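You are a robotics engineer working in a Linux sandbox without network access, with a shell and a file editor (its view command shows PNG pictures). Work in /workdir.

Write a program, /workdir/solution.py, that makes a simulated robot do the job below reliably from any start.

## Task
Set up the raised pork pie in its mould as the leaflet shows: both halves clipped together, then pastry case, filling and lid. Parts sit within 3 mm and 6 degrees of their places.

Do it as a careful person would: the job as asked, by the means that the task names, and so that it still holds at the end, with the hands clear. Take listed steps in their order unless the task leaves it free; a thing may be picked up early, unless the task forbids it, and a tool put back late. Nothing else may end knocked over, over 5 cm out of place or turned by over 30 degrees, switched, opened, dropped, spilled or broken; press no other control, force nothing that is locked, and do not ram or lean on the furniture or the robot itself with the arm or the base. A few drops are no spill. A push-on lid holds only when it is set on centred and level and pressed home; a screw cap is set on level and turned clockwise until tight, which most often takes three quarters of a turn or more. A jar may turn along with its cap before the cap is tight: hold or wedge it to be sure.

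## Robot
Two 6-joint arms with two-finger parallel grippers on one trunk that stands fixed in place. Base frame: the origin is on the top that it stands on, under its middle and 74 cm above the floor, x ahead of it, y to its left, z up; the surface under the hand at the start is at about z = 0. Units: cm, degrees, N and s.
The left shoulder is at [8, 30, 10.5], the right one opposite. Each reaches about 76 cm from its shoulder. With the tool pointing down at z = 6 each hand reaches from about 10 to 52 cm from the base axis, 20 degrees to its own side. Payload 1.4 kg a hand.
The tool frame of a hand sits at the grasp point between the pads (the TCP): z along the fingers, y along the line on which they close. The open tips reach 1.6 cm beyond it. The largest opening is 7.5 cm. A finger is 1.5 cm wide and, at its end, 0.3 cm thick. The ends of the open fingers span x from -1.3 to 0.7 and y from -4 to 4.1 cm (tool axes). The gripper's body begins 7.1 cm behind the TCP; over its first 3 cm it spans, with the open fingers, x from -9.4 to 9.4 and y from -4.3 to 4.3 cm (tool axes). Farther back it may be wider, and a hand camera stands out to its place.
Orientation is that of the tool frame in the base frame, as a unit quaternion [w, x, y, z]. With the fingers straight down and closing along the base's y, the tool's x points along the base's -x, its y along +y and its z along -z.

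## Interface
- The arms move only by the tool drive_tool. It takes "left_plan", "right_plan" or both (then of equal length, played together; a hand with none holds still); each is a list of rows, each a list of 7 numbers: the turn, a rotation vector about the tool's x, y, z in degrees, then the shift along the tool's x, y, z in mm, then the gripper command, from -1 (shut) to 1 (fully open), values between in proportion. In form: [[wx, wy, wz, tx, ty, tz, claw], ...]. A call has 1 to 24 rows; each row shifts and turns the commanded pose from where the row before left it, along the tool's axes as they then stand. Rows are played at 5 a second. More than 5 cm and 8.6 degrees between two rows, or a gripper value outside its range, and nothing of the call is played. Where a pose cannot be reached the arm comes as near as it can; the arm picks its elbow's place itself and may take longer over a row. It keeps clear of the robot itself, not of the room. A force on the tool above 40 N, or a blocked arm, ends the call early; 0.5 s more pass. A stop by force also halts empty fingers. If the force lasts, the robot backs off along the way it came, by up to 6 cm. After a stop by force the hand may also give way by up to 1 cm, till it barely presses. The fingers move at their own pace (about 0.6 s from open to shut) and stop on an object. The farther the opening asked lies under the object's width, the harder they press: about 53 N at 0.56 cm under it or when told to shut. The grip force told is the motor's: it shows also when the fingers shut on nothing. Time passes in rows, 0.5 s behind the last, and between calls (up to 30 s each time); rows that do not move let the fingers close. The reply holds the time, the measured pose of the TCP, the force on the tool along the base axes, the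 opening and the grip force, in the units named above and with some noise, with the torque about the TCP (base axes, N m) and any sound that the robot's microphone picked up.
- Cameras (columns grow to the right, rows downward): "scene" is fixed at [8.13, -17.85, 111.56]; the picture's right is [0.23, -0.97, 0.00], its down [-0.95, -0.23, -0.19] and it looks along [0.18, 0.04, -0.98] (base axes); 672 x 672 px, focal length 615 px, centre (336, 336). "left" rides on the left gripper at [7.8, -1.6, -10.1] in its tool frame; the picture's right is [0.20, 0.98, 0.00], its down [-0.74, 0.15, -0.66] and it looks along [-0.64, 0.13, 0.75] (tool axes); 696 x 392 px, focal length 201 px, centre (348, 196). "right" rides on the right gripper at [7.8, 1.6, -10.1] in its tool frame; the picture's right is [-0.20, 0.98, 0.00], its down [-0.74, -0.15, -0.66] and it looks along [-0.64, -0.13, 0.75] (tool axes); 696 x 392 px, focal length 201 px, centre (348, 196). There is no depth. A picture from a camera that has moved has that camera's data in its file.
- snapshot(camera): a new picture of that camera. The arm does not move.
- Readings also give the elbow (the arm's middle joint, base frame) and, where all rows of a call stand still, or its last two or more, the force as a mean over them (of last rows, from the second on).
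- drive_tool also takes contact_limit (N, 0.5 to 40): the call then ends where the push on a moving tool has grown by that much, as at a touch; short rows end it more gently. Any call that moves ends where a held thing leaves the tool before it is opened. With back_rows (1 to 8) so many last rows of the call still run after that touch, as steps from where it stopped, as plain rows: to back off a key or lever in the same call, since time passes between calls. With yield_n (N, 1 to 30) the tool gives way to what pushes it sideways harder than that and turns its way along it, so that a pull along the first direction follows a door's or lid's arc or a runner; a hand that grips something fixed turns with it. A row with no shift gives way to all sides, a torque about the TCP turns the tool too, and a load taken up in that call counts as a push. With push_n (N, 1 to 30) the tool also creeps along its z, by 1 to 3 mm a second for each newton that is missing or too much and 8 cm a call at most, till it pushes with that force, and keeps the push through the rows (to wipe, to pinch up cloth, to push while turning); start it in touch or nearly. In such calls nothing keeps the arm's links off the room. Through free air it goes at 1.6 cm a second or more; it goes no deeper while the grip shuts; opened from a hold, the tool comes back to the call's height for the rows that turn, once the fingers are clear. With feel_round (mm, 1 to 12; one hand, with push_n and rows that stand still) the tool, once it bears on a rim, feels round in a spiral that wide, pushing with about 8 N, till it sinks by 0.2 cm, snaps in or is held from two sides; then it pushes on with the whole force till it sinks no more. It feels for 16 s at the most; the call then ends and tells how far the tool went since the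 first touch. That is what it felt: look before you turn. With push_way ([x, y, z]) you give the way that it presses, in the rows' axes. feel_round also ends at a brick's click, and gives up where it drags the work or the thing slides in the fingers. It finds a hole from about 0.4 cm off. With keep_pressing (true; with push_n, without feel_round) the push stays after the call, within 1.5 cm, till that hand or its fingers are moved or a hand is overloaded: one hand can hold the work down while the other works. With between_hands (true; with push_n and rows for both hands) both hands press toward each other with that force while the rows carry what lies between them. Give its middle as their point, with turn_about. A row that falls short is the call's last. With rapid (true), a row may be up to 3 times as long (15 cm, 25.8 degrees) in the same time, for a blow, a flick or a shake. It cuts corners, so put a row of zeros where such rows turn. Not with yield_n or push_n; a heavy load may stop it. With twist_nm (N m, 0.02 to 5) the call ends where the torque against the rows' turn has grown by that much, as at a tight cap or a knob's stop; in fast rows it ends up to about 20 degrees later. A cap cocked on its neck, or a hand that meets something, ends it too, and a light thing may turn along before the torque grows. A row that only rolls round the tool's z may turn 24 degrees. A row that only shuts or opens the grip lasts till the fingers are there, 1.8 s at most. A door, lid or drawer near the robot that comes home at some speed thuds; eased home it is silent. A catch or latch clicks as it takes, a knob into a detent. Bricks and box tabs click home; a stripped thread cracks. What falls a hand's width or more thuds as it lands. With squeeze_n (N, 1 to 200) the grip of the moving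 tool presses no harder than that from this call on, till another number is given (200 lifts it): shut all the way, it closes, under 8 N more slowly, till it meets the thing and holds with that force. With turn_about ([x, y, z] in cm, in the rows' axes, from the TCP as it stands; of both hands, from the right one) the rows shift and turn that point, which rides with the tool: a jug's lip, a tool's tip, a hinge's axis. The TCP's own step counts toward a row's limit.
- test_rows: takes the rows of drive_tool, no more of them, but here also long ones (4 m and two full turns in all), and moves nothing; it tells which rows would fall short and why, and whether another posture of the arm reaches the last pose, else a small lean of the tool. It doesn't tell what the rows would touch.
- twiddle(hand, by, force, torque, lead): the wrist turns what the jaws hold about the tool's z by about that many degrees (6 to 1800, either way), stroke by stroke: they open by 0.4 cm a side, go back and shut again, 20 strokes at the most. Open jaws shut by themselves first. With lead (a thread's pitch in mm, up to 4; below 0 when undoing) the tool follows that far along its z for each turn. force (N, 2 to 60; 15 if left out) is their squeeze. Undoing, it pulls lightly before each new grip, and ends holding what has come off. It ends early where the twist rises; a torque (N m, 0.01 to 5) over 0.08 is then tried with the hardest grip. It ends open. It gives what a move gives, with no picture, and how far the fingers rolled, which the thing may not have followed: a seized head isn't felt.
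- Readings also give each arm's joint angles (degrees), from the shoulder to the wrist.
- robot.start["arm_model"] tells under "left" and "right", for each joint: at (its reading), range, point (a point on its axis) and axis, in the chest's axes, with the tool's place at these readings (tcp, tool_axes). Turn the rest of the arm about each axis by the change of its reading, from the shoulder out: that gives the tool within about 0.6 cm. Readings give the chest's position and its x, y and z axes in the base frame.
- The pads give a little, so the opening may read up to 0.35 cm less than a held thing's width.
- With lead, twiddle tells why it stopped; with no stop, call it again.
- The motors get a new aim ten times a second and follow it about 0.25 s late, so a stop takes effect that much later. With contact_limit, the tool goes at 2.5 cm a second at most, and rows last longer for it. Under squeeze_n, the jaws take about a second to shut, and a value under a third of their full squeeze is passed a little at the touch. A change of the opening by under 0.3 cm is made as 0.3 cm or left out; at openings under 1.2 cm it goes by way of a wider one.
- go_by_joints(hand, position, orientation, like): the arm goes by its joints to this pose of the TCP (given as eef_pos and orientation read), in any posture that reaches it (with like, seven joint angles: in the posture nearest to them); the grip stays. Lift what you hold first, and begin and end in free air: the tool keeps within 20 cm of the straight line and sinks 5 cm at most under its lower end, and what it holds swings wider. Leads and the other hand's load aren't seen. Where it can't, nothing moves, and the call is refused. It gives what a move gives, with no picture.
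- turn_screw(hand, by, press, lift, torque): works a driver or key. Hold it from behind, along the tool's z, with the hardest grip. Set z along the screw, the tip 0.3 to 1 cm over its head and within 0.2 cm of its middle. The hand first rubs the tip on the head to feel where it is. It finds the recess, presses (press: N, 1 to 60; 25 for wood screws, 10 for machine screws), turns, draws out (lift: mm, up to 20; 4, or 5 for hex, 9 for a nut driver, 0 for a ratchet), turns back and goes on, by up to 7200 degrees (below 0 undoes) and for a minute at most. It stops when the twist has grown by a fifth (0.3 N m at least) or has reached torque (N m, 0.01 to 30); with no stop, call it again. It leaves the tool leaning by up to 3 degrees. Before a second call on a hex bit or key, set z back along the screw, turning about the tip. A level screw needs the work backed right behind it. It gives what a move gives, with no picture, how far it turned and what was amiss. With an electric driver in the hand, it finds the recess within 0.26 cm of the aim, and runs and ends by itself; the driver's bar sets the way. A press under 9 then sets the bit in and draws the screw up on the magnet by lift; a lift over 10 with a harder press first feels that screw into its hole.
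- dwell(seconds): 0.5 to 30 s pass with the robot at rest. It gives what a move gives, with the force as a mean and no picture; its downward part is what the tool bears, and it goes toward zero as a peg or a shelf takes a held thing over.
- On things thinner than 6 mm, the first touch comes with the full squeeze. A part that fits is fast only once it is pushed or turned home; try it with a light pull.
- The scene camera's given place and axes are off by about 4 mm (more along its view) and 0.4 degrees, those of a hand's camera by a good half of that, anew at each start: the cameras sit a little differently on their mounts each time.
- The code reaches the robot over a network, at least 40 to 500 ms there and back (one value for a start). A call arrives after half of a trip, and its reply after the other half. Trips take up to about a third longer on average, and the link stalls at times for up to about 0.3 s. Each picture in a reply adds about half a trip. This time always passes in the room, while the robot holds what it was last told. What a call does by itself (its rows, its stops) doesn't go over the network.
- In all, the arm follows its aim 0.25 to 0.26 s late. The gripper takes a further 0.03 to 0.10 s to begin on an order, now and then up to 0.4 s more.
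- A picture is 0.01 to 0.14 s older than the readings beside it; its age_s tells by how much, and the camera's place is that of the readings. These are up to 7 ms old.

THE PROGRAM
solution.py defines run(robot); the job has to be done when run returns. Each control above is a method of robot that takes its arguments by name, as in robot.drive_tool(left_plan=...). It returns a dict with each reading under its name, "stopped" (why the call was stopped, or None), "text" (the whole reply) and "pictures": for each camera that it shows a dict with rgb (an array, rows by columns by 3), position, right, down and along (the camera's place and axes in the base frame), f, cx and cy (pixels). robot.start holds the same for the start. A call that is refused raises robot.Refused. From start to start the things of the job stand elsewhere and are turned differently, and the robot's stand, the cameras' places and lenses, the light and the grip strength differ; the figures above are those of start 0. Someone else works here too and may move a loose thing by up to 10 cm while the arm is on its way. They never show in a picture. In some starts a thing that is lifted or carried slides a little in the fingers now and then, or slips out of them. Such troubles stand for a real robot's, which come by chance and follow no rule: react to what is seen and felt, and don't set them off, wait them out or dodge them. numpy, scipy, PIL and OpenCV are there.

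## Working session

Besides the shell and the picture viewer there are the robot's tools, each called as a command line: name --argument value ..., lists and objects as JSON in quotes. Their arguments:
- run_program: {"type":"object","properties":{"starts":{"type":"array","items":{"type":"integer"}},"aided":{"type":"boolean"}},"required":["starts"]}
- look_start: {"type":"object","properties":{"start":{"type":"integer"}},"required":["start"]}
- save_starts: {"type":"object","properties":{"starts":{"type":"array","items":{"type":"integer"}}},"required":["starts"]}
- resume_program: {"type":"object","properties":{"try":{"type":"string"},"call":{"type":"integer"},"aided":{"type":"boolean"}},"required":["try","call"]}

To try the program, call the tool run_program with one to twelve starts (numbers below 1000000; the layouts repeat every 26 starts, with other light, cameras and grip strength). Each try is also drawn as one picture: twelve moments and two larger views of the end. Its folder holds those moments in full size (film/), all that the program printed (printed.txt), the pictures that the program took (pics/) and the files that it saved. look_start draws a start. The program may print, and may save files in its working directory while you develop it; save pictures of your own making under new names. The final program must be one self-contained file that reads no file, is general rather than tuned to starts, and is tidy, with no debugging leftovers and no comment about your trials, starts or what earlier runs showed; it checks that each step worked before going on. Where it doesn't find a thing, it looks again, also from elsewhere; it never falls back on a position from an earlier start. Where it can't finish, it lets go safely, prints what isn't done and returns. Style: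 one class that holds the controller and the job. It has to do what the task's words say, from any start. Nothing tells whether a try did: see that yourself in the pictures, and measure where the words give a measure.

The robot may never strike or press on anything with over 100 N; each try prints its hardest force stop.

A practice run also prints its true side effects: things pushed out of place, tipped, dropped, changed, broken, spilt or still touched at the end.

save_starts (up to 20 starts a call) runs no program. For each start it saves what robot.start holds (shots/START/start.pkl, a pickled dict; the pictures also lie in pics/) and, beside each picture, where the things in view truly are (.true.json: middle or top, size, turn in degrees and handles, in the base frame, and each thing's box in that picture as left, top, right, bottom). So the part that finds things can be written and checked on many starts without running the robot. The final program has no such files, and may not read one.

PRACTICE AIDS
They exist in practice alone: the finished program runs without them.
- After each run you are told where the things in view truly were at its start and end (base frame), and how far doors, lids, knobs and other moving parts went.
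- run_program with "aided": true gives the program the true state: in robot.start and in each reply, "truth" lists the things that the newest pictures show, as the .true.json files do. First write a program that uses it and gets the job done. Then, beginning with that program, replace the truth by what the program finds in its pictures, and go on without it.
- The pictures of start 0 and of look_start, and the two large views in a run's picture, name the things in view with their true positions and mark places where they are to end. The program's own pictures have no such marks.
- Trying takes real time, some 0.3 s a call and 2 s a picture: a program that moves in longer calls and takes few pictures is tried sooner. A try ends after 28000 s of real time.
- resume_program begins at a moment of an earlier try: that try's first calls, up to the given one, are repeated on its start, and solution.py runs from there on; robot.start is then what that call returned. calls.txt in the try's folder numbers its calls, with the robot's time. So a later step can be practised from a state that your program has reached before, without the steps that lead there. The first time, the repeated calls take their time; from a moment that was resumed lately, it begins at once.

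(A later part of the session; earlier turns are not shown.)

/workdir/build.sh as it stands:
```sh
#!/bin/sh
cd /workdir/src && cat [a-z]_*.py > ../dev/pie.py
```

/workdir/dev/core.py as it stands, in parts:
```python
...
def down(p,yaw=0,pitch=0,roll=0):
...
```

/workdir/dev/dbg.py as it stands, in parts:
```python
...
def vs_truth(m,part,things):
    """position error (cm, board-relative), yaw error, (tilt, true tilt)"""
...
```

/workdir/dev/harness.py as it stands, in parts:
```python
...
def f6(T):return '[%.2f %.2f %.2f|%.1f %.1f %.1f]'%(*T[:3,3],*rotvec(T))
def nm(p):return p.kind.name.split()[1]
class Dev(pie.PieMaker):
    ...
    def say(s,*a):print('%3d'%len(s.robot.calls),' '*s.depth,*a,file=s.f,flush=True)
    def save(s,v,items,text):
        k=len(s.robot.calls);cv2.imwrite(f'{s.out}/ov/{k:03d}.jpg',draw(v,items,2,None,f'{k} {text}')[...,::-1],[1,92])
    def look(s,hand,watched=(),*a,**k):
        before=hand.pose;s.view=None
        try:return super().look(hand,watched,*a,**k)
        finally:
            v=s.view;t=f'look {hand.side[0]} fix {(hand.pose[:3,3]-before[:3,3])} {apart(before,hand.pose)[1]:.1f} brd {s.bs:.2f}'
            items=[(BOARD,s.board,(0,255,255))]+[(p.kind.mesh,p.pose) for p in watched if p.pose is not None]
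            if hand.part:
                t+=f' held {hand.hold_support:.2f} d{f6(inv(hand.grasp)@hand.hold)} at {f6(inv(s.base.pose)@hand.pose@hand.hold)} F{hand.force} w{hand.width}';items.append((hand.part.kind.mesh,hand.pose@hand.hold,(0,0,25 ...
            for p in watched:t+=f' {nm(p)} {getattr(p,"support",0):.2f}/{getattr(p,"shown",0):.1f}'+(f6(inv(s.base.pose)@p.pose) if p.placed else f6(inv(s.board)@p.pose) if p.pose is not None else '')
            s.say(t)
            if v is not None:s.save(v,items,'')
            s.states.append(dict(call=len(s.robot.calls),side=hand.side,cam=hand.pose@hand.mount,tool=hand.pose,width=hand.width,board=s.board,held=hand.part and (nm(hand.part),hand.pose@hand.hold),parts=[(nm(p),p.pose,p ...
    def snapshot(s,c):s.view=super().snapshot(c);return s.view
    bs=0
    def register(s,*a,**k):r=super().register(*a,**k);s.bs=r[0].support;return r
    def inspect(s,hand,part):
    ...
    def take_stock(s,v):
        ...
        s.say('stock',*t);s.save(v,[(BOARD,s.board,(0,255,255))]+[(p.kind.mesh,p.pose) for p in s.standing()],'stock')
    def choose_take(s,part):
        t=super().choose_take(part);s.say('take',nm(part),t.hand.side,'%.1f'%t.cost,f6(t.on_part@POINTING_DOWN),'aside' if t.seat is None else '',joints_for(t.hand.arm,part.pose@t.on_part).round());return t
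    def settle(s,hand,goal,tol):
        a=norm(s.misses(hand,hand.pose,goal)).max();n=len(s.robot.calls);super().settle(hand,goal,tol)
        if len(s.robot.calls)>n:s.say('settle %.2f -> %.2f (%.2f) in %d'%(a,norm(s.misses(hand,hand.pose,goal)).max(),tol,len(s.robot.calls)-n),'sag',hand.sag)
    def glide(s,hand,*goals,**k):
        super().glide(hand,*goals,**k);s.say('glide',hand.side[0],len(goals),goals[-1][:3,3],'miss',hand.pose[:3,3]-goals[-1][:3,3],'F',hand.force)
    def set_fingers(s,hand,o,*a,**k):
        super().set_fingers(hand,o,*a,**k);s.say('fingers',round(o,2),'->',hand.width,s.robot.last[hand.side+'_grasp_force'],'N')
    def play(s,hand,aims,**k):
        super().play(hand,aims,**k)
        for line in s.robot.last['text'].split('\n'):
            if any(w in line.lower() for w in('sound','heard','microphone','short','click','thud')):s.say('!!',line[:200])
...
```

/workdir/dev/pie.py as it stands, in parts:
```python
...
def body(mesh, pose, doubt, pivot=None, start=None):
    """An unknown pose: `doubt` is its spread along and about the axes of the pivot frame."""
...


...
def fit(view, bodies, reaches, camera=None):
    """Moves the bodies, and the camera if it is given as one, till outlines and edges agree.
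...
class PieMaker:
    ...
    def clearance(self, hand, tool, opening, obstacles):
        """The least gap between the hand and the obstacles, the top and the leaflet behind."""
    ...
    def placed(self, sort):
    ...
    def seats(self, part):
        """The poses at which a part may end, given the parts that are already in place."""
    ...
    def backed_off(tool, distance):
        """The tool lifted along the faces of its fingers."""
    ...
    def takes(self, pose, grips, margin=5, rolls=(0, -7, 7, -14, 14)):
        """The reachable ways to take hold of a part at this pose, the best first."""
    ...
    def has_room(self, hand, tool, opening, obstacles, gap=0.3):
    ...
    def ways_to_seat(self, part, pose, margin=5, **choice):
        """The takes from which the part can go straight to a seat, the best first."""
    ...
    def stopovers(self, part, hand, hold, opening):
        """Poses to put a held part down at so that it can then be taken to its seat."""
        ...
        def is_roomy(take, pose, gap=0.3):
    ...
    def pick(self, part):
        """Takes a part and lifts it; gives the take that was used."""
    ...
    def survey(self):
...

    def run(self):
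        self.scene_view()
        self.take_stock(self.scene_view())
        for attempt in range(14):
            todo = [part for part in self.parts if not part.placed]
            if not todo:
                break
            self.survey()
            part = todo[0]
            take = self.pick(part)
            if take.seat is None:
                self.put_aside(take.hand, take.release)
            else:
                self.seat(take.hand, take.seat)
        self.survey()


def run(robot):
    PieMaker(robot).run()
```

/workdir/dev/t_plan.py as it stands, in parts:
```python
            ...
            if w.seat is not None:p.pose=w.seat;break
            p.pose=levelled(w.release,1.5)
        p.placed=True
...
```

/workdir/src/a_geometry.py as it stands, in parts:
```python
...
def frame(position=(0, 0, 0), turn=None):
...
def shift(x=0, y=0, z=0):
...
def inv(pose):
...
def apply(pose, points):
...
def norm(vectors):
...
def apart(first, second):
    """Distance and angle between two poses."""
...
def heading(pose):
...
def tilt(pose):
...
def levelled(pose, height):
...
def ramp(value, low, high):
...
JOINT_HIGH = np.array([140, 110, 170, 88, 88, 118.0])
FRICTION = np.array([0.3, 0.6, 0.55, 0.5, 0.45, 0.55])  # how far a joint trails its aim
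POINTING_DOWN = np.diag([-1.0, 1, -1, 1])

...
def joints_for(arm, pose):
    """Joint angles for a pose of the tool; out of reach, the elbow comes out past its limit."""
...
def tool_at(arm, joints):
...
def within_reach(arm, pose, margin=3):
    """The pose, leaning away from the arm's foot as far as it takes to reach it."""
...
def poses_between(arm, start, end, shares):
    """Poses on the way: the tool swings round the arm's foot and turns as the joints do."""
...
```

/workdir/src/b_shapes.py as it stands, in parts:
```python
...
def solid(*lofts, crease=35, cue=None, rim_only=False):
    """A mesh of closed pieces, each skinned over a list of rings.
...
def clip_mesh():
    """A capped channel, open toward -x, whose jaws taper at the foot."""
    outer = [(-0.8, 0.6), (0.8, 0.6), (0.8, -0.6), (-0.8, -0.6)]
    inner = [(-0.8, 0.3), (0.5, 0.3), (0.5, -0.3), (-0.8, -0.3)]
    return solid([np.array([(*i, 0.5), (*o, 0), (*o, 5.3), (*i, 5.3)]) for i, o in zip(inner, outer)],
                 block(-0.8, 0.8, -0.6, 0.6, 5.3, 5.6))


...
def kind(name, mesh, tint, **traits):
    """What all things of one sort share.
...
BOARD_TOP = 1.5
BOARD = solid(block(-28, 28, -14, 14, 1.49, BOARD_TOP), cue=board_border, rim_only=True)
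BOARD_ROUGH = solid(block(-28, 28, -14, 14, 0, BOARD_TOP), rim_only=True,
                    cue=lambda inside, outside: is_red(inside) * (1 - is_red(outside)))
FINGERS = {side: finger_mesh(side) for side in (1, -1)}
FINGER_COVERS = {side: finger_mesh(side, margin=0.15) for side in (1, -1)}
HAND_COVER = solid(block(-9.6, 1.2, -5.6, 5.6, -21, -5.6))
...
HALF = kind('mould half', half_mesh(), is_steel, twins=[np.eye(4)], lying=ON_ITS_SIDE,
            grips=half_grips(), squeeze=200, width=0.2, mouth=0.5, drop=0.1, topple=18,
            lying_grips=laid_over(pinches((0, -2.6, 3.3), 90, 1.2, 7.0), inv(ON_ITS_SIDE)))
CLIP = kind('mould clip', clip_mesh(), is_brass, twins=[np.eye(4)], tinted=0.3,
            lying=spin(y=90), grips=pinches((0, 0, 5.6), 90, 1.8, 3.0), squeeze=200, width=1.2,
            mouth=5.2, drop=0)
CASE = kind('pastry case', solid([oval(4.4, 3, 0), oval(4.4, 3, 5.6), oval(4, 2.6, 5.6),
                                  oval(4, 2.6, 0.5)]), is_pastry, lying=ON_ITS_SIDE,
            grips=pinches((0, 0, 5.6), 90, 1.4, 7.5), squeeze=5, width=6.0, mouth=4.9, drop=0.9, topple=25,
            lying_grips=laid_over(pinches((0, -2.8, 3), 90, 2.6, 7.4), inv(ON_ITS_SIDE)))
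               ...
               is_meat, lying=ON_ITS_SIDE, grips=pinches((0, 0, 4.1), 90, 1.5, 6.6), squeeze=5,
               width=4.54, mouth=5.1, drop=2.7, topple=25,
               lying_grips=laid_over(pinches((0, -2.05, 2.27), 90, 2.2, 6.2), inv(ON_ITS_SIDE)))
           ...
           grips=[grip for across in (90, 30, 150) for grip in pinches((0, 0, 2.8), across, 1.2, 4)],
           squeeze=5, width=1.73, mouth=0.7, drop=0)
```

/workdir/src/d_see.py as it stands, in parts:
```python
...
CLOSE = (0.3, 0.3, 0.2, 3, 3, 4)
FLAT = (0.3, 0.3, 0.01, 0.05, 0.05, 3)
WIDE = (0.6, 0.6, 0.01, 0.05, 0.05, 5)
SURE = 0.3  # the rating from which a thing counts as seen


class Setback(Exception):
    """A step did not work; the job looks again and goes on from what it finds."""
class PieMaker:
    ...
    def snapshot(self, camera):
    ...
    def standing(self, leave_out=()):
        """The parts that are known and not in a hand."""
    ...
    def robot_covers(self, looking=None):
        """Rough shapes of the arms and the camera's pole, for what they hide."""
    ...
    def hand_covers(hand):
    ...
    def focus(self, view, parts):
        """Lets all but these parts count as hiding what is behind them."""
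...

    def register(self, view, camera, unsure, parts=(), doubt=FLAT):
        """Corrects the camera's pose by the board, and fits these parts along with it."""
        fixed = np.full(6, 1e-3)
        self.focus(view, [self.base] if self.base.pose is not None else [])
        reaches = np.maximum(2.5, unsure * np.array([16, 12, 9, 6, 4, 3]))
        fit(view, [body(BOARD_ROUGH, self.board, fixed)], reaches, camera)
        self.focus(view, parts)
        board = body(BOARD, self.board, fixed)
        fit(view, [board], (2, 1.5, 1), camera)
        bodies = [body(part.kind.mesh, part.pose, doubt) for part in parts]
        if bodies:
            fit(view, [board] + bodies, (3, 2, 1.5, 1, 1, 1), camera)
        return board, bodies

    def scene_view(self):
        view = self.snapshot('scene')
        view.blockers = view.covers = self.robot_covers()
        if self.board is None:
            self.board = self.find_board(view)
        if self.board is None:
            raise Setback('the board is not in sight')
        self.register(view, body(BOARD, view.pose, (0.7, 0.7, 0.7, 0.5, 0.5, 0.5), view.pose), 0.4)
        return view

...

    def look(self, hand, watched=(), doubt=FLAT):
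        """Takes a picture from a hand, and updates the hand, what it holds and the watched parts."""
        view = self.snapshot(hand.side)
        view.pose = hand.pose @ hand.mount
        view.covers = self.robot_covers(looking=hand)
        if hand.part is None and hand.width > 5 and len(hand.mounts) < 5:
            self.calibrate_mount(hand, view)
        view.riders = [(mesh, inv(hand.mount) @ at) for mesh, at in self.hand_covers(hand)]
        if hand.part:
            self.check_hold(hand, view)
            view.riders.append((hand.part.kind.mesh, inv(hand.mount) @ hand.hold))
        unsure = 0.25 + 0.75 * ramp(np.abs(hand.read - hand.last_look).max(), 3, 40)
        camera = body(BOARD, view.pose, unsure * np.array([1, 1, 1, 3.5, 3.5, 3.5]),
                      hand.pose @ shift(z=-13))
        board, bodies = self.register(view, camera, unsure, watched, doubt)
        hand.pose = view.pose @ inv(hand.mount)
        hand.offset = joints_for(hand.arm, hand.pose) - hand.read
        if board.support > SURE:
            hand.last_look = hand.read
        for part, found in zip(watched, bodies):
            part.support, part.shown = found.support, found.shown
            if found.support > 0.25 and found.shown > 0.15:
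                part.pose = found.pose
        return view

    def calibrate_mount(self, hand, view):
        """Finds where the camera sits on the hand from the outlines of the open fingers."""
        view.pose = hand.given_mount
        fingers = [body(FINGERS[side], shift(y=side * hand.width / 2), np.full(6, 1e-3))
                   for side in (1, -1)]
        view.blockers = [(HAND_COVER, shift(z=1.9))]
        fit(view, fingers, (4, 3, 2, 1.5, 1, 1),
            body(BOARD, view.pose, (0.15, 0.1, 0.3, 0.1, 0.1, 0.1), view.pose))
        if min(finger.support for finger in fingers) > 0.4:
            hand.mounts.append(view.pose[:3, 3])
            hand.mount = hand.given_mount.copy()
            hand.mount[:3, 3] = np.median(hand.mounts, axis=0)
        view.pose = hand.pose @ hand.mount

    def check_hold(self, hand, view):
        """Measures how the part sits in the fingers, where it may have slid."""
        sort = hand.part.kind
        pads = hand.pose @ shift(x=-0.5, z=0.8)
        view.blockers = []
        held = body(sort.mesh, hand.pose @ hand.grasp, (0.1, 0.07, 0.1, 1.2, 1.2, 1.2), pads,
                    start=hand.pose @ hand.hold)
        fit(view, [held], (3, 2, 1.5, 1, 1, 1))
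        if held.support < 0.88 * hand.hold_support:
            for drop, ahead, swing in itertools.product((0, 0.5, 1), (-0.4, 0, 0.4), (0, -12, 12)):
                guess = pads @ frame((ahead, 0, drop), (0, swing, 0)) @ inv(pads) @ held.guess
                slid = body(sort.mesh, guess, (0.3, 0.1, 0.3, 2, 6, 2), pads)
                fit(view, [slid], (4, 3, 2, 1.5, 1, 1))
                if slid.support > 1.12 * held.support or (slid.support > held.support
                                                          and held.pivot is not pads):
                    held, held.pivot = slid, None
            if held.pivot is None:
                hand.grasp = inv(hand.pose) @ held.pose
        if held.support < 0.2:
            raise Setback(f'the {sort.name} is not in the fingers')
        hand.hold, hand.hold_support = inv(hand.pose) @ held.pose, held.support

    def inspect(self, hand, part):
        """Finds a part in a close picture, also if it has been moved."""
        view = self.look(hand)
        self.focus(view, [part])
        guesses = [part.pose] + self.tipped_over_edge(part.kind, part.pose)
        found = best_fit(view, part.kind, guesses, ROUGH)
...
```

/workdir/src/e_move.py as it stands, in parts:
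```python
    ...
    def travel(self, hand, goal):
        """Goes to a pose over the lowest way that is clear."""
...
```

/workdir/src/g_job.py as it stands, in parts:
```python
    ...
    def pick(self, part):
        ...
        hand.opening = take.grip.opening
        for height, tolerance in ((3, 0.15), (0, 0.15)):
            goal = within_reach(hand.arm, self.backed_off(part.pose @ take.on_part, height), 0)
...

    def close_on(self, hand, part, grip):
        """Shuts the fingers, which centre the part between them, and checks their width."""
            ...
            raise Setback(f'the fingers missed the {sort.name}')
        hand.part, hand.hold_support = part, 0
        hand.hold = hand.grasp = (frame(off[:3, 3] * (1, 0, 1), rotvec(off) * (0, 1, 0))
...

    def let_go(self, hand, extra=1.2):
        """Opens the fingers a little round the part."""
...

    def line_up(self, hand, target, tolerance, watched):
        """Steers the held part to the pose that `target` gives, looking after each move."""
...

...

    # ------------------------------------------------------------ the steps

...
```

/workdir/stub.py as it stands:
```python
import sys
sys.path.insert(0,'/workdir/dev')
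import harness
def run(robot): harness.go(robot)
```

View /workdir/pics/a.png

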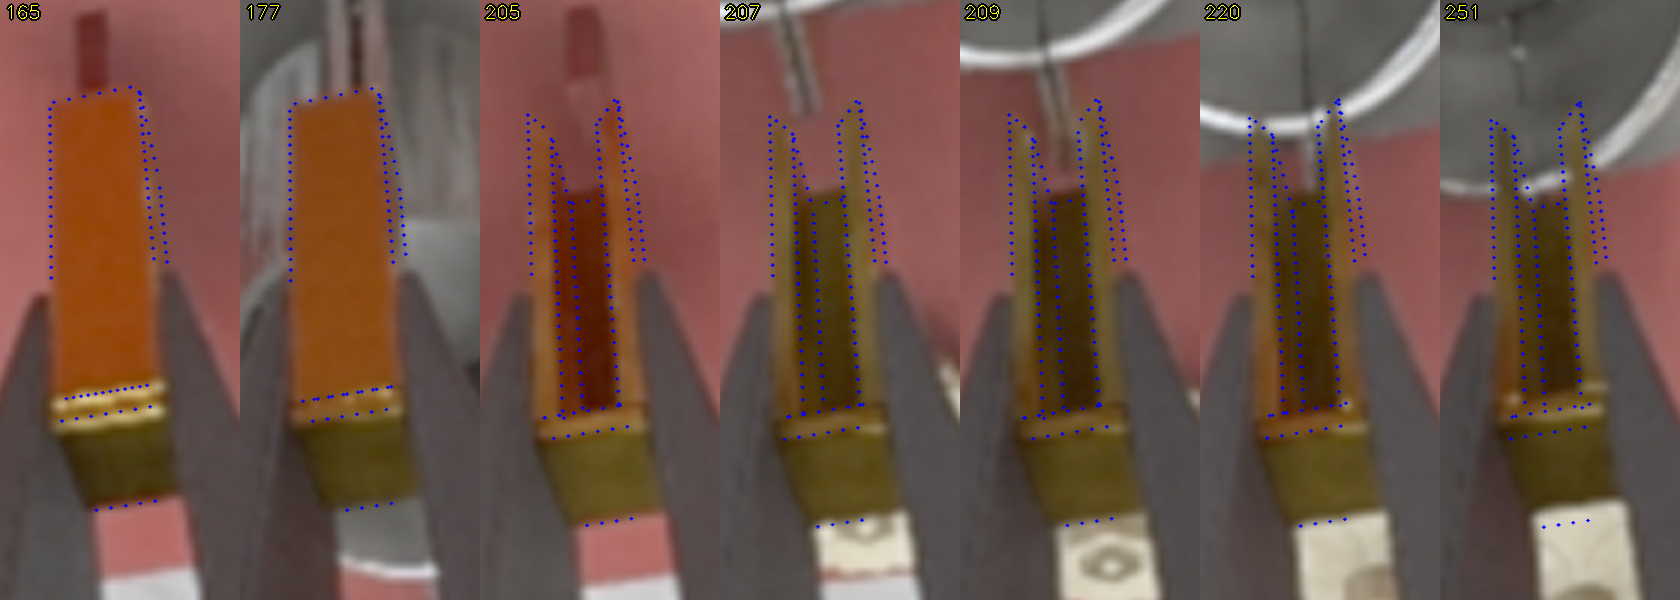

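```bash
cd /workdir && python3 - <<'E'
def sub(f,a,b,n=1):
    s=open(f).read();assert s.count(a)>=1,(f,a);open(f,'w').write(s.replace(a,b) if n==0 else s.replace(a,b,n))
def between(f,a,b,new):
    s=open(f).read();i=s.index(a);j=s.index(b,i) if b else len(s);open(f,'w').write(s[:i]+new+s[j:])
f='src/a_geometry.py'
sub(f,"FRICTION = np.array([0.3, 0.6, 0.55, 0.5, 0.45, 0.55])  # how far a joint trails its aim\n",
"""FRICTION = np.array([0.27, 0.5, 0.55, 0.35, 0.3, 0.4])  # how far a joint trails its aim
RUN_UP = 0.6  # a joint that sticks makes no turn shorter than this
SHOULDER, WRIST = [1], [3, 4, 5]
UP = np.array([0, 0, 1.0])
""")
f='src/b_shapes.py'
sub(f,"""    inner = [(-0.8, 0.3), (0.5, 0.3), (0.5, -0.3), (-0.8, -0.3)]
    return solid([np.array([(*i, 0.5), (*o, 0), (*o, 5.3), (*i, 5.3)]) for i, o in zip(inner, outer)],
""","""    inner = [(-0.8, 0.3, 0.5), (0.5, 0.3, 0.2), (0.5, -0.3, 0.2), (-0.8, -0.3, 0.5)]
    return solid([np.array([i, (*o, 0), (*o, 5.3), (*i[:2], 5.3)]) for i, o in zip(inner, outer)],
""")
f='src/e_move.py'
between(f,'    def glide(','    def set_fingers(','''    def arrive(self, hand, aims, target, way, free):
        """Plays aims that bring joints to a target; in free air, notes how far off they stop."""
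        steps, last = [], hand.aim
        for aim in aims + [aims[-1], aims[-1] - 0.5 * way * FRICTION]:
            distance, angle = apart(tool_at(hand.arm, last), tool_at(hand.arm, aim))
            steps += list(np.linspace(last, aim, 2 + int(max(distance / 4.4, angle / 7.6)))[1:])
            last = aim
        self.play(hand, steps)
        if free:
            hand.sag = hand.sag + 0.7 * (np.abs(way) > 0.95) * (hand.read - target)

    def glide(self, hand, *goals, pace=2.5, free=True):
        """Moves the tool through poses at about `pace` cm a row, leading each joint's friction."""
        aims, start = [], hand.pose
        for goal in goals:
            turn = joints_for(hand.arm, goal) - joints_for(hand.arm, start)
            distance, angle = apart(start, goal)
            count = 1 + math.ceil(max(distance / pace, max(angle, *np.abs(turn)) / 1.7 / pace))
            even = np.arange(1, count + 1) / count
            way = np.tanh(turn / 0.4)
            for pose in poses_between(hand.arm, start, goal, even - 0.05 * np.sin(math.tau * even)):
                target = joints_for(hand.arm, pose) - hand.offset
                aims.append(target - hand.sag + way * FRICTION)
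            start = goal
        self.arrive(hand, aims, target, way, free)

    @staticmethod
    def key_points(hand, pose):
        """Where it matters with the tool at this pose: the held part's foot, or the fingertips."""
        if not hand.part:
            return apply(pose, [(1.5, 0, 1), (-2.5, 0, 1), (0, 2, 1), (0, -2, 1), (0, 0, -5)])
        long, wide, _ = hand.part.kind.mesh.size / 2
        points = [(long, 0, 0), (-long, 0, 0), (0, wide, 0), (0, -wide, 0), (0, 0, 6)]
        return apply(pose @ hand.hold, hand.part.kind.mesh.middle * (1, 1, 0) + points)

    def misses(self, hand, pose, goal, tolerance):
        """Errors of the key points, in tolerances; these are given as (level, height)."""
        errors = self.key_points(hand, goal) - self.key_points(hand, pose)
        return errors * np.outer((1, 1, 1, 1, 0.3), 1 / np.array(tolerance)[[0, 0, 1]])

    def joint_effects(self, hand, pose, tolerance=(1, 1)):
        """What a degree of each joint does to the key points, in tolerances."""
        joints = joints_for(hand.arm, pose)
        return 10 * np.stack([self.misses(hand, pose, tool_at(hand.arm, joints + 0.1 * one), tolerance)
                              for one in np.eye(6)], axis=-1)

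    def best_turn(self, hand, goal, tolerance, choices):
        """The turn of the first choice of joints that comes close to the goal, else of the last."""
        misses = self.misses(hand, hand.pose, goal, tolerance).ravel()
        effects = self.joint_effects(hand, hand.pose, tolerance).reshape(-1, 6)
        for joints in map(list, choices):
            turn = np.zeros(6)
            turn[joints] = np.linalg.lstsq(effects[:, joints], misses, rcond=None)[0]
            if norm((misses - effects @ turn).reshape(-1, 3)).max() < 0.6:
                break
        return turn

    def nudge(self, hand, turn, away=UP, free=True):
        """Turns some joints a little. Each comes in from the side that lies `away` from harm."""
        clearing = away @ self.joint_effects(hand, hand.pose)[:4].mean(0)
        way = np.where(clearing > 0.03, -1, 1) * (np.abs(turn) > 0.08)
        back = np.minimum(turn * way, 0) - RUN_UP - FRICTION
        start = np.where((way != 0) & (turn * way < RUN_UP), hand.read + way * back - hand.sag, hand.aim)
        end = np.where(way != 0, hand.read + turn + way * FRICTION - hand.sag, hand.aim)
        aims = [*np.linspace(hand.aim, start, 3)[1:],
                *np.linspace(start, end, 3 + int(np.abs(end - start).max() / 0.6))]
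        self.arrive(hand, aims, hand.read + turn, way, free)

    def settle(self, hand, goal, tolerance, away=UP):
        """Brings the tool to a near pose by the readings, with as few joints as will do."""
        choices = sorted((joints for size in range(1, 7)
                          for joints in itertools.combinations(range(6), size)),
                         key=lambda joints: sum((3, 2, 2.5, 1, 1, 0.5)[i] for i in joints))
        for _ in range(3):
            if norm(self.misses(hand, hand.pose, goal, tolerance)).max() < 1:
                return
            self.nudge(hand, self.best_turn(hand, goal, tolerance, choices), away)

    def short_of(self, hand, goal, step, joints):
        """The pose from which these joints alone shift the key points by `step` to the goal."""
        turn = np.zeros(6)
        effects = self.joint_effects(hand, goal)[:4].mean(0)
        turn[joints] = np.linalg.lstsq(effects[:, joints], step, rcond=0.1)[0]
        return tool_at(hand.arm, joints_for(hand.arm, goal) - turn)

    def dip(self, hand, depth):
        """Lowers the tool by the shoulder alone, which keeps it from straying sideways."""
        turn = self.best_turn(hand, shift(z=-depth) @ hand.pose, (1, 0.02), [SHOULDER])
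        self.nudge(hand, turn, free=False)

''')
f='src/d_see.py'
between(f,'    def register(','    def scene_view(','''    def register(self, view, camera, unsure):
        """Corrects the camera's pose by the board; gives the board's fit."""
        self.focus(view, [self.base] if self.base.pose is not None else [])
        reaches = np.maximum(2.5, unsure * np.array([16, 12, 9, 6, 4, 3]))
        fit(view, [body(BOARD_ROUGH, self.board, FIXED)], reaches, camera)
        board = body(BOARD, self.board, FIXED)
        fit(view, [board], (2, 1.5, 1), camera)
        return board

    def follow(self, view, camera, parts, doubt, reaches=(3, 2, 1.5, 1, 1, 1)):
        """Fits parts along with the board and the camera. What is in place goes with the base."""
        self.focus(view, parts)
        bodies = [body(part.kind.mesh, part.pose, doubt) for part in parts]
        fit(view, [body(BOARD, self.board, FIXED)] + bodies, reaches, camera)
        for part, found in zip(parts, bodies):
            part.support, part.shown = found.support, found.shown
            if found.support > 0.25 and found.shown > 0.12:
                if parts == [self.base]:
                    self.move_base(found.pose)
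                part.pose = found.pose

    def move_base(self, pose):
        for part in self.parts:
            if part.placed:
                part.pose = pose @ inv(self.base.pose) @ part.pose
        self.base.pose = pose

''')
sub(f,"WIDE = (0.6, 0.6, 0.01, 0.05, 0.05, 5)\n","WIDE = (0.6, 0.6, 0.01, 0.05, 0.05, 5)\nSNUG = (0.04, 0.04, 0.01, 0.05, 0.05, 0.5)\nFIXED = np.full(6, 1e-3)\n")
sub(f,"np.full(6, 1e-3))\n                   for side","FIXED)\n                   for side")
between(f,'    def look(','    def calibrate_mount(','''    def look(self, hand, *stages):
        """Takes a picture from a hand, and updates the hand and what it holds.

        Each stage, given as (parts, doubt), then updates the poses of those parts.
        """
        view = self.snapshot(hand.side)
        view.pose = hand.pose @ hand.mount
        view.covers = self.robot_covers(looking=hand)
        if hand.part is None and hand.width > 5 and len(hand.mounts) < 5:
            self.calibrate_mount(hand, view)
        view.riders = [(mesh, inv(hand.mount) @ at) for mesh, at in self.hand_covers(hand)]
        if hand.part:
            self.check_hold(hand, view)
            view.riders.append((hand.part.kind.mesh, inv(hand.mount) @ hand.hold))
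        unsure = 0.25 + 0.75 * ramp(np.abs(hand.read - hand.last_look).max(), 3, 40)
        camera = body(BOARD, view.pose, unsure * np.array([1, 1, 1, 3.5, 3.5, 3.5]),
                      hand.pose @ shift(z=-13))
        if self.register(view, camera, unsure).support > SURE:
            hand.last_look = hand.read
        for parts, doubt in stages:
            if parts:
                self.follow(view, camera, parts, doubt, (6, 4, 3, 2, 1.5, 1) if doubt is WIDE else
                            (1.5, 1, 1) if doubt is SNUG else (3, 2, 1.5, 1, 1, 1))
        hand.pose = view.pose @ inv(hand.mount)
        hand.offset = joints_for(hand.arm, hand.pose) - hand.read
        return view

    def watch_mould(self, hand, doubt=FLAT):
        """Looks from a hand at the base, and at the halves and the case if they are on it."""
        self.look(hand, ([self.base], doubt), (self.placed(HALF) + self.placed(CASE), SNUG))

''')
between(f,'    def check_hold(','    def inspect(','''    def check_hold(self, hand, view):
        """Measures how the part sits in the fingers, where it may have slid."""
        sort = hand.part.kind
        pads = hand.pose @ shift(x=-0.5, z=0.8)
        view.blockers = []
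        held = body(sort.mesh, hand.pose @ hand.grasp, (0.1, 0.07, 0.1, 1.2, 1.2, 1.2), pads,
                    start=hand.pose @ hand.hold)
        fit(view, [held], (3, 2, 1.5, 1, 1, 1))
        held.score = held.support * held.shown
        if not 0 < hand.hold_score < held.score / 0.85:
            slides = []
            for drop, swing in itertools.product((-0.3, 0, 0.3, 0.6, 1), (0, -6, 6, -14, 14)):
                guess = pads @ frame((0, 0, drop), (0, swing, 0)) @ inv(pads) @ held.guess
                slid = body(sort.mesh, guess, (0.2, 0.07, 0.2, 1.2, 3, 1.2), pads)
                fit(view, [slid], (3, 2, 1.5, 1))
                gap, angle = apart(inv(slid.pose) @ pads, inv(held.pose) @ pads)
                slid.score = slid.support * slid.shown * (0.92 - 0.08 * gap - 0.006 * angle)
                slides.append(slid)
            if max(slid.score for slid in slides) > held.score:
                held = max(slides, key=lambda slid: slid.score)
                hand.grasp = inv(hand.pose) @ held.pose
        if held.support < 0.2:
            raise Setback(f'the {sort.name} is not in the fingers')
        hand.hold, hand.hold_score = inv(hand.pose) @ held.pose, held.support * held.shown

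''')
f='src/g_job.py'
between(f,"        for height, tolerance in ((3, 0.15)","    def close_on(",'''        for height in (3, 0):
            goal = within_reach(hand.arm, self.backed_off(part.pose @ take.on_part, height), 0)
            self.glide(hand, goal, pace=1.2)
            before = part.pose
            self.look(hand, ([part], CLOSE))
            if part.support < SURE or apart(before, part.pose)[0] > 1:
                raise Setback(f'the {part.kind.name} is not where it was')
        self.settle(hand, part.pose @ take.on_part, (0.2, 0.2))
        self.look(hand, ([part], CLOSE))
        self.close_on(hand, part, take.grip)
        self.glide(hand, within_reach(hand.arm, self.backed_off(hand.pose, 3), 0), pace=0.8)
        self.look(hand)
        return take

''')
sub(f,"hand.part, hand.hold_support = part, 0","hand.part, hand.hold_score = part, 0")
between(f,"    def line_up(","    # ------------------------------------------------------------ the steps",'''    def line_up(self, hand, goal, tolerance, away=UP):
        """Steers the tool to the pose that `goal` gives, looking after each move."""
        for _ in range(6):
            miss = norm(self.misses(hand, hand.pose, goal(), tolerance)).max()
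            if miss < 1:
                return
            if norm(self.misses(hand, hand.pose, goal(), (0.5, 0.5))).max() > 1:
                self.glide(hand, goal(), pace=0.8)
            else:
                self.settle(hand, goal(), tolerance, away)
            self.watch_mould(hand)
        if miss > 3:
            raise Setback(f'the {hand.part.kind.name} cannot be lined up')

    def height_over(self, hand, goal):
        """How far the held part's foot is above where it would be with the tool at the goal."""
        return (self.key_points(hand, hand.pose) - self.key_points(hand, goal))[:4, 2].mean()

    def put_aside(self, hand, release):
        """Puts the held part down on the board, to be taken in another way."""
        part = hand.part
        self.travel(hand, within_reach(hand.arm, shift(z=2) @ release @ inv(hand.hold)))
        self.look(hand)
        self.line_up(hand, lambda: shift(z=0.5) @ release @ inv(hand.hold), (0.4, 0.15))
        self.dip(hand, self.height_over(hand, release @ inv(hand.hold)) + 0.05)
        self.let_go(hand)
        if tilt(release) > 5:
            self.glide(hand, hand.pose @ shift(z=-3.5), pace=0.5)
            part.pose = levelled(release, BOARD_TOP)
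        self.glide(hand, within_reach(hand.arm, shift(z=3.5) @ hand.pose), pace=1)

    def slide_in(self, hand, tool):
        """Swings a half in from the side by the wrist, just over the plate, and sets it down."""
        outward = (tool() @ hand.hold)[:3, 1]

        def beside():
            return self.short_of(hand, tool(z=0.15), -0.7 * outward, WRIST)

        self.glide(hand, shift(z=0.6) @ beside(), pace=0.8)
        self.watch_mould(hand)
        for _ in range(3):
            self.line_up(hand, beside, (0.25, 0.1), outward + UP)
            turn = self.best_turn(hand, tool(z=0.15), (0.1, 0.5), [WRIST])
            self.nudge(hand, turn, outward, free=False)
            self.watch_mould(hand)
            if norm(self.misses(hand, hand.pose, tool(z=0.15), (0.16, 0.3))).max() < 1:
                break
        self.dip(hand, max(0.1, self.height_over(hand, tool())))

    def lower_in(self, hand, tool):
        """Finds the mouth of the held part's place with a short dip, then takes it down."""
        sort = hand.part.kind
        out, probe = 0.2 * (sort is CLIP), sort.mouth - 0.6
        for x, y in ((0, 0), (0, 0), (0.12, 0), (-0.12, 0), (0, 0.1), (0, -0.1)):
            self.line_up(hand, lambda: self.short_of(hand, tool(out + x, y, sort.mouth), -0.45 * UP,
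                                                     SHOULDER), (sort.leeway, 0.2))
            self.dip(hand, self.height_over(hand, tool(z=probe)))
            self.watch_mould(hand)
            if self.height_over(hand, tool(z=probe)) < 0.3:
                break
            self.dip(hand, -0.7)
            self.watch_mould(hand)
        else:
            raise Setback(f'the {sort.name} does not go in')
        for height in np.linspace(probe, sort.drop, 1 + round((probe - sort.drop) / 1.8))[1:]:
            self.glide(hand, tool(z=height), pace=0.4, free=False)
            self.watch_mould(hand)
            if self.height_over(hand, tool(z=height)) > 0.5:
                raise Setback(f'the {sort.name} sticks on its way down')

    def seat(self, hand, planned):
        """Puts the held part in its place."""
        part, sort = hand.part, hand.part.kind

        def seat():
            return min(self.seats(part), key=lambda seat: apart(seat, planned)[1])

        def tool(x=0.0, y=0.0, z=0.0):
            return seat() @ shift(x, y, z) @ inv(hand.hold)

        above = tool(y=0.7, z=6.4) if sort is HALF else tool(z=sort.mouth + 1.5)
        self.travel(hand, within_reach(hand.arm, above))
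        self.watch_mould(hand, WIDE)
        if sort is HALF:
            self.slide_in(hand, tool)
        else:
            self.lower_in(hand, tool)
        self.let_go(hand)
        part.pose = levelled(part.pose, seat()[2, 3])
        self.glide(hand, within_reach(hand.arm, self.backed_off(hand.pose, 4), 0), pace=1)
        part.placed = True
        self.look(hand, ([self.base], FLAT), ([part], FLAT))

''')
f='src/b_shapes.py'
sub(f,"mouth=5.2, drop=0)","mouth=5.2, drop=0.05, leeway=0.14)")
sub(f,"mouth=4.9, drop=0.9, topple=25,","mouth=4.9, drop=0.9, leeway=0.08, topple=25,")
sub(f,"mouth=5.1, drop=2.7, topple=25,","mouth=5.1, drop=2.7, leeway=0.12, topple=25,")
sub(f,"mouth=0.7, drop=0)","mouth=0.7, drop=0.05, leeway=0.09)")

f='dev/harness.py'
between(f,"    def look(s,hand","    def snapshot(s,c)",'''    def look(s,hand,*stages):
        before=hand.pose;s.view=None;watched=[p for ps,_ in stages for p in ps];g=hand.part and hand.grasp
        try:return super().look(hand,*stages)
        finally:
            v=s.view;t=f'look {hand.side[0]} fix {norm(hand.pose[:3,3]-before[:3,3]):.2f} brd {s.bs:.2f}';T=s.robot.truth
            def err(kind,pose):
                e=T and vs_truth(s,pie.Record(kind=kind,pose=pose),T)
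                return ' e(%.1f %.1f %.1f %.0f %d/%d)'%(*e[0],e[1],*e[2]) if e else ''
            items=[(BOARD,s.board,(0,255,255))]+[(p.kind.mesh,p.pose) for p in watched if p.pose is not None]
            if hand.part:
                t+=f' held {hand.hold_score:.2f} at {f6(inv(s.base.pose)@hand.pose@hand.hold)}{err(hand.part.kind,hand.pose@hand.hold)} Fz{hand.force[2]}';items.append((hand.part.kind.mesh,hand.pose@hand.hold,(0,0,255)))
                if hand.grasp is not g:t+=' SLID'+f6(hand.grasp@inv(g))
            for p in watched:
                if p.pose is None:continue
                q=inv(s.base.pose if p.placed else s.board)@p.pose
                t+=f' {nm(p)} {getattr(p,"support",0):.2f}/{getattr(p,"shown",0):.1f}[%.2f %.2f %.1f]'%(*q[:2,3],heading(q))
            s.say(t)
            if v is not None:s.save(v,items,'')
            s.states.append(dict(call=len(s.robot.calls),side=hand.side,cam=hand.pose@hand.mount,tool=hand.pose,width=hand.width,board=s.board,held=hand.part and (nm(hand.part),hand.pose@hand.hold),parts=[(nm(p),p.pose,p.placed) for p in s.standing()]))
''')
sub(f,"s.bs=r[0].support","s.bs=r.support")
between(f,"    def settle(s,hand","    def glide(",'''    def nudge(s,hand,turn,*a,**k):
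        r=hand.read;super().nudge(hand,turn,*a,**k);s.say(' nudge',' '.join('J%d %.2f(%+.2f)'%(i+1,turn[i],hand.read[i]-r[i]-turn[i]) for i in range(6) if turn[i] or abs(hand.read[i]-r[i])>.15))
''')
sub(f,"s.say('glide',hand.side[0],len(goals),goals[-1][:3,3],'miss',hand.pose[:3,3]-goals[-1][:3,3],'F',hand.force)","s.say(' glide',hand.side[0],len(goals),goals[-1][:3,3].round(),'miss',hand.pose[:3,3]-goals[-1][:3,3])")
E
./build.sh; cp stub.py solution.py; cd dev; python3 -c "import harness"
```

```text
(no output)
```

run_program --starts '[4]' --aided true

```text
start 4: the program ran to its end; ended at 28 s after 8 calls; force stops 0; side effects: none; picture: runs/014_start4/film.png
truly, at the start (base frame, cm): mould half middle [23.5, -9.3, 4.1], turned 1.0 degrees; mould half middle [44.3, -23.1, 4.1], turned -96.0 degrees; mould clip middle [24.5, -19.0, 4.3], turned -90.0 degrees; mould clip middle [24.5, -45.0, 4.3], turned -90.0 degrees; pastry case middle [45.4, -40.5, 4.3], turned -109.0 degrees; pork filling middle [23.6, -33.6, 3.6], turned -139.0 degrees; pastry lid middle [33.5, -52.0, 3.7], turned -90.0 degrees; mould base middle [34.0, -32.0, 1.9], turned -90.0 degrees; red prep board middle [34.0, -32.0, 1.8], turned -90.0 degrees
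truly, at the end (base frame, cm): mould half middle [31.4, -14.0, 4.1], turned 1.0 degrees; mould half middle [44.3, -23.1, 4.1], turned -96.0 degrees; mould clip middle [24.5, -19.0, 4.3], turned -90.0 degrees; mould clip middle [24.5, -45.0, 4.3], turned -90.0 degrees; pastry case middle [45.4, -40.5, 4.3], turned -109.0 degrees; pork filling middle [23.6, -33.6, 3.6], turned -139.0 degrees; pastry lid middle [33.5, -52.0, 3.7], turned -90.0 degrees; mould base middle [34.0, -32.0, 1.9], turned -90.0 degrees; red prep board middle [34.0, -32.0, 1.8], turned -90.0 degrees
FAILED Setback('the mould half is not where it was')
```

```bash
cd /workdir && grep -v "^  File\|^    " runs/014_start4/dev.log | cut -c1-200; ls runs/014_start4/ov; head -12 runs/012_start4/dev.log | cut -c1-200
```

```text
  2  stock
  3   glide r 2 [  1. -57.  16.] miss [ 0.1  -0.02  0.06]
  4   glide l 2 [ 1. 57. 16.] miss [-0.08  0.01 -0.04]
  5  stock
  5  take half right 2.0 [-0.68 3.20 4.58|0.0 -10.0 0.0]  [ 51.   4. 114.  55.   8.  51.]
  7   glide r 2 [23. -7. 12.] miss [-0.05 -0.04 -0.19]
  8  look r fix 0.88 brd 0.77
  8  Traceback (most recent call last):
pie.Setback: the mould half is not where it was

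002.jpg
005.jpg
008.jpg
  2  stock
  3  glide r 2 [  1.3  -56.59  16.5 ] miss [0.13 0.03 0.05] F [0.7 0.9 0.1]
  4  glide l 2 [ 1.3  56.59 16.5 ] miss [-0.05  0.01 -0.07] F [-0.3 -1.3 -0.9]
  5  stock
  5  take half right 2.0 [-0.68 3.20 4.58|0.0 -10.0 0.0]  [ 51.   4. 114.  55.   8.  51.]
  7  glide r 2 [22.83 -7.23 12.08] miss [-0.02 -0.04 -0.03] F [-0.1 -0.7 -0.7]
  8  look r fix [-0.54  0.8   0.09] 1.0 brd 0.75
  8  inspect half 0.58 [-21.11 -10.58 1.67|0.2 -0.7 89.9] (array([-0.11,  0.08,  0.16]), -1.07021836415052, (1, 0))
  8  take half right 2.0 [-0.68 3.20 4.58|0.0 -10.0 0.0]  [ 52.   4. 114.  56.   9.  52.]
  9  glide r 1 [22.65 -7.08  9.22] miss [ 0.06 -0.09 -0.15] F [-0.5 -1.6  0.4]
 10  look r fix [ 0.02 -0.03  0.03] 0.2 brd 0.69 half 0.55/0.8[-21.14 -10.58 1.63|0.3 -0.4 90.1]
 11  glide r 1 [22.66 -7.09  6.2 ] miss [-0.08 -0.15 -0.11] F [ 0.  -0.5  0.2]
```

View /workdir/runs/014_start4/ov/008.jpg

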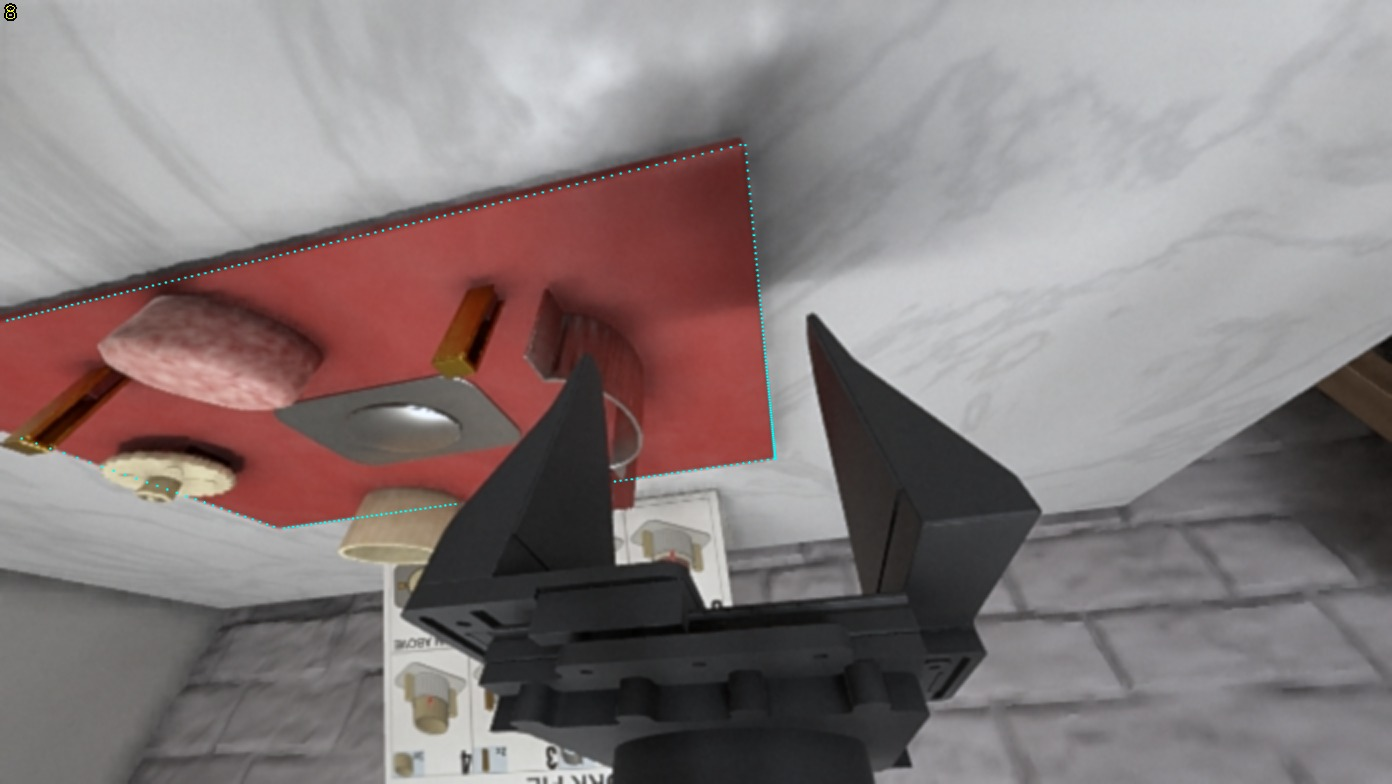

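```bash
cd /workdir && cat > tools/ed.py <<'E'
def sub(f,a,b,n=1):
    s=open(f).read();assert s.count(a)>=1,(f,a);open(f,'w').write(s.replace(a,b) if n==0 else s.replace(a,b,n))
def between(f,a,b,new):
    s=open(f).read();i=s.index(a);j=s.index(b,i) if b else len(s);open(f,'w').write(s[:i]+new+s[j:])
A,B,C,D,E,F,G=['/workdir/src/'+n+'.py' for n in 'a_geometry b_shapes c_vision d_see e_move f_plan g_job'.split()];H='/workdir/dev/harness.py'
E
PYTHONPATH=tools python3 - <<'E'
from ed import *
between(F,"    def choose_take(",None,'''    def is_roomy(self, take, pose, obstacles):
        return self.has_room(take.hand, pose @ take.on_part, take.grip.opening,
                             obstacles[take.hand.side])

    def straight_way(self, part, pose, obstacles, **choice):
        """The best take from which a part at this pose can go straight to a seat, or None."""
        sort = part.kind
        for way in self.ways_to_seat(part, pose, **choice):
            tool = shift(z=sort.drop) @ way.seat @ way.grip.pose
            if self.is_roomy(way, pose, obstacles) and self.clearance(
                    way.hand, tool, sort.width + 0.8, obstacles[way.hand.side]) > 0.05:
                return way
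        return None

    def good_stopover(self, part, hand, hold, opening):
        """A pose to let the held part go at, from which it can be taken to its seat; or None."""
        obstacles = {each.side: self.obstacles(each, [part]) for each in self.hands}
        for rest, release in self.stopovers(part, hand, hold, opening):
            if self.straight_way(part, rest, obstacles, margin=8, rolls=(0,)):
                return release
        return None

    def choose_take(self, part):
        """How to take a part: for its seat if that can be, else for a stopover."""
        sort = part.kind
        obstacles = {hand.side: self.obstacles(hand, [part]) for hand in self.hands}
        lying = tilt(part.pose) > 55 and sort.lying_grips
        way = None if lying else self.straight_way(part, part.pose, obstacles)
        if way:
            return way
        for take in self.takes(part.pose, sort.lying_grips if lying else sort.grips):
            if self.is_roomy(take, part.pose, obstacles) and self.good_stopover(
                    part, take.hand, inv(take.grip.pose), take.grip.opening) is not None:
                take.seat = None
                return take
        raise Setback(f'the {sort.name} cannot be reached')

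''')
sub(G,'''    def put_aside(self, hand, release):
        """Puts the held part down on the board, to be taken in another way."""
        part = hand.part
''','''    def put_aside(self, hand):
        """Puts the held part down on the board, to be taken in another way."""
        part = hand.part
        release = self.good_stopover(part, hand, hand.hold, hand.width + 1.2)
        if release is None:
            raise Setback(f'there is no room for the {part.kind.name}')
''')
between(G,"    def run(self):","def run(robot)",'''    def step(self):
        """Does the next thing that is to be done; gives False when there is none."""
        for hand in self.hands:
            if hand.part:
                self.put_aside(hand)
        self.survey()
        part = next((part for part in self.parts if not part.placed), None)
        if part is None:
            return False
        if part.pose is None or self.base.pose is None:
            raise Setback(f'the {part.kind.name} is not in sight')
        take = self.pick(part)
        if take.seat is not None:
            self.seat(take.hand, take.seat)
        return True

    def back_off(self):
        """Lifts the hands clear after a setback."""
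        for hand in self.hands:
            if hand.part and hand.width < hand.held_width - 0.15:
                hand.part.pose, hand.part = None, None
            if not hand.part and hand.opening == 0:
                self.set_fingers(hand, hand.width + 1.2)
            if hand.pose[2, 3] < 14:
                lifted = self.backed_off(hand.pose, 6 if hand.part else 4)
                self.glide(hand, within_reach(hand.arm, lifted, 0), pace=0.8)

    def run(self):
        self.take_stock(self.scene_view())
        setbacks = 0
        while setbacks < 4:
            try:
                if not self.step():
                    return
            except Setback as setback:
                print(f'Setback: {setback}.')
                setbacks += 1
                self.back_off()


''')
sub(G,"hand.part, hand.hold_score = part, 0","hand.part, hand.hold_score, hand.held_width = part, 0, hand.width")
sub(H,"    def play(s,hand,aims","    def back_off(s):\n        import sys;s.say('SETBACK',sys.exc_info()[1]);super().back_off()\n    def play(s,hand,aims")
sub('/workdir/dev/t_plan.py',"p.pose=levelled(w.release,1.5)","p.pose=levelled(m.good_stopover(p,w.hand,inv(w.grip.pose),w.grip.opening),1.5)")
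E
./build.sh; cd dev; python3 -c "import harness"
```

```text
(no output)
```

run_program --starts '[4]' --aided true

```text
start 4: the program ran to its end; ended at 123 s after 42 calls; force stops 0; side effects: none; picture: runs/015_start4/film.png
truly, at the start (base frame, cm): mould half middle [23.5, -9.3, 4.1], turned 1.0 degrees; mould half middle [44.3, -23.1, 4.1], turned -96.0 degrees; mould clip middle [24.5, -19.0, 4.3], turned -90.0 degrees; mould clip middle [24.5, -45.0, 4.3], turned -90.0 degrees; pastry case middle [45.4, -40.5, 4.3], turned -109.0 degrees; pork filling middle [23.6, -33.6, 3.6], turned -139.0 degrees; pastry lid middle [33.5, -52.0, 3.7], turned -90.0 degrees; mould base middle [34.0, -32.0, 1.9], turned -90.0 degrees; red prep board middle [34.0, -32.0, 1.8], turned -90.0 degrees
truly, at the end (base frame, cm): mould half middle [21.8, -11.8, 3.9], turned 5.0 degrees; mould half middle [44.3, -23.1, 4.1], turned -96.0 degrees; mould clip middle [24.5, -19.0, 4.3], turned -90.0 degrees; mould clip middle [24.5, -45.0, 4.3], turned -90.0 degrees; pastry case middle [45.4, -40.5, 4.3], turned -109.0 degrees; pork filling middle [23.6, -33.6, 3.6], turned -139.0 degrees; pastry lid middle [33.5, -52.0, 3.7], turned -90.0 degrees; mould base middle [34.0, -32.0, 1.9], turned -90.0 degrees; red prep board middle [34.0, -32.0, 1.8], turned -90.0 degrees
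Setback: a move was stopped: stopped in row 7 (right hand): the held thing left the tool; the commanded pose is now the measured one.
Setback: the mould half is not where it was.
Setback: the mould half is not where it was.
Setback: the mould half is not where it was.
```

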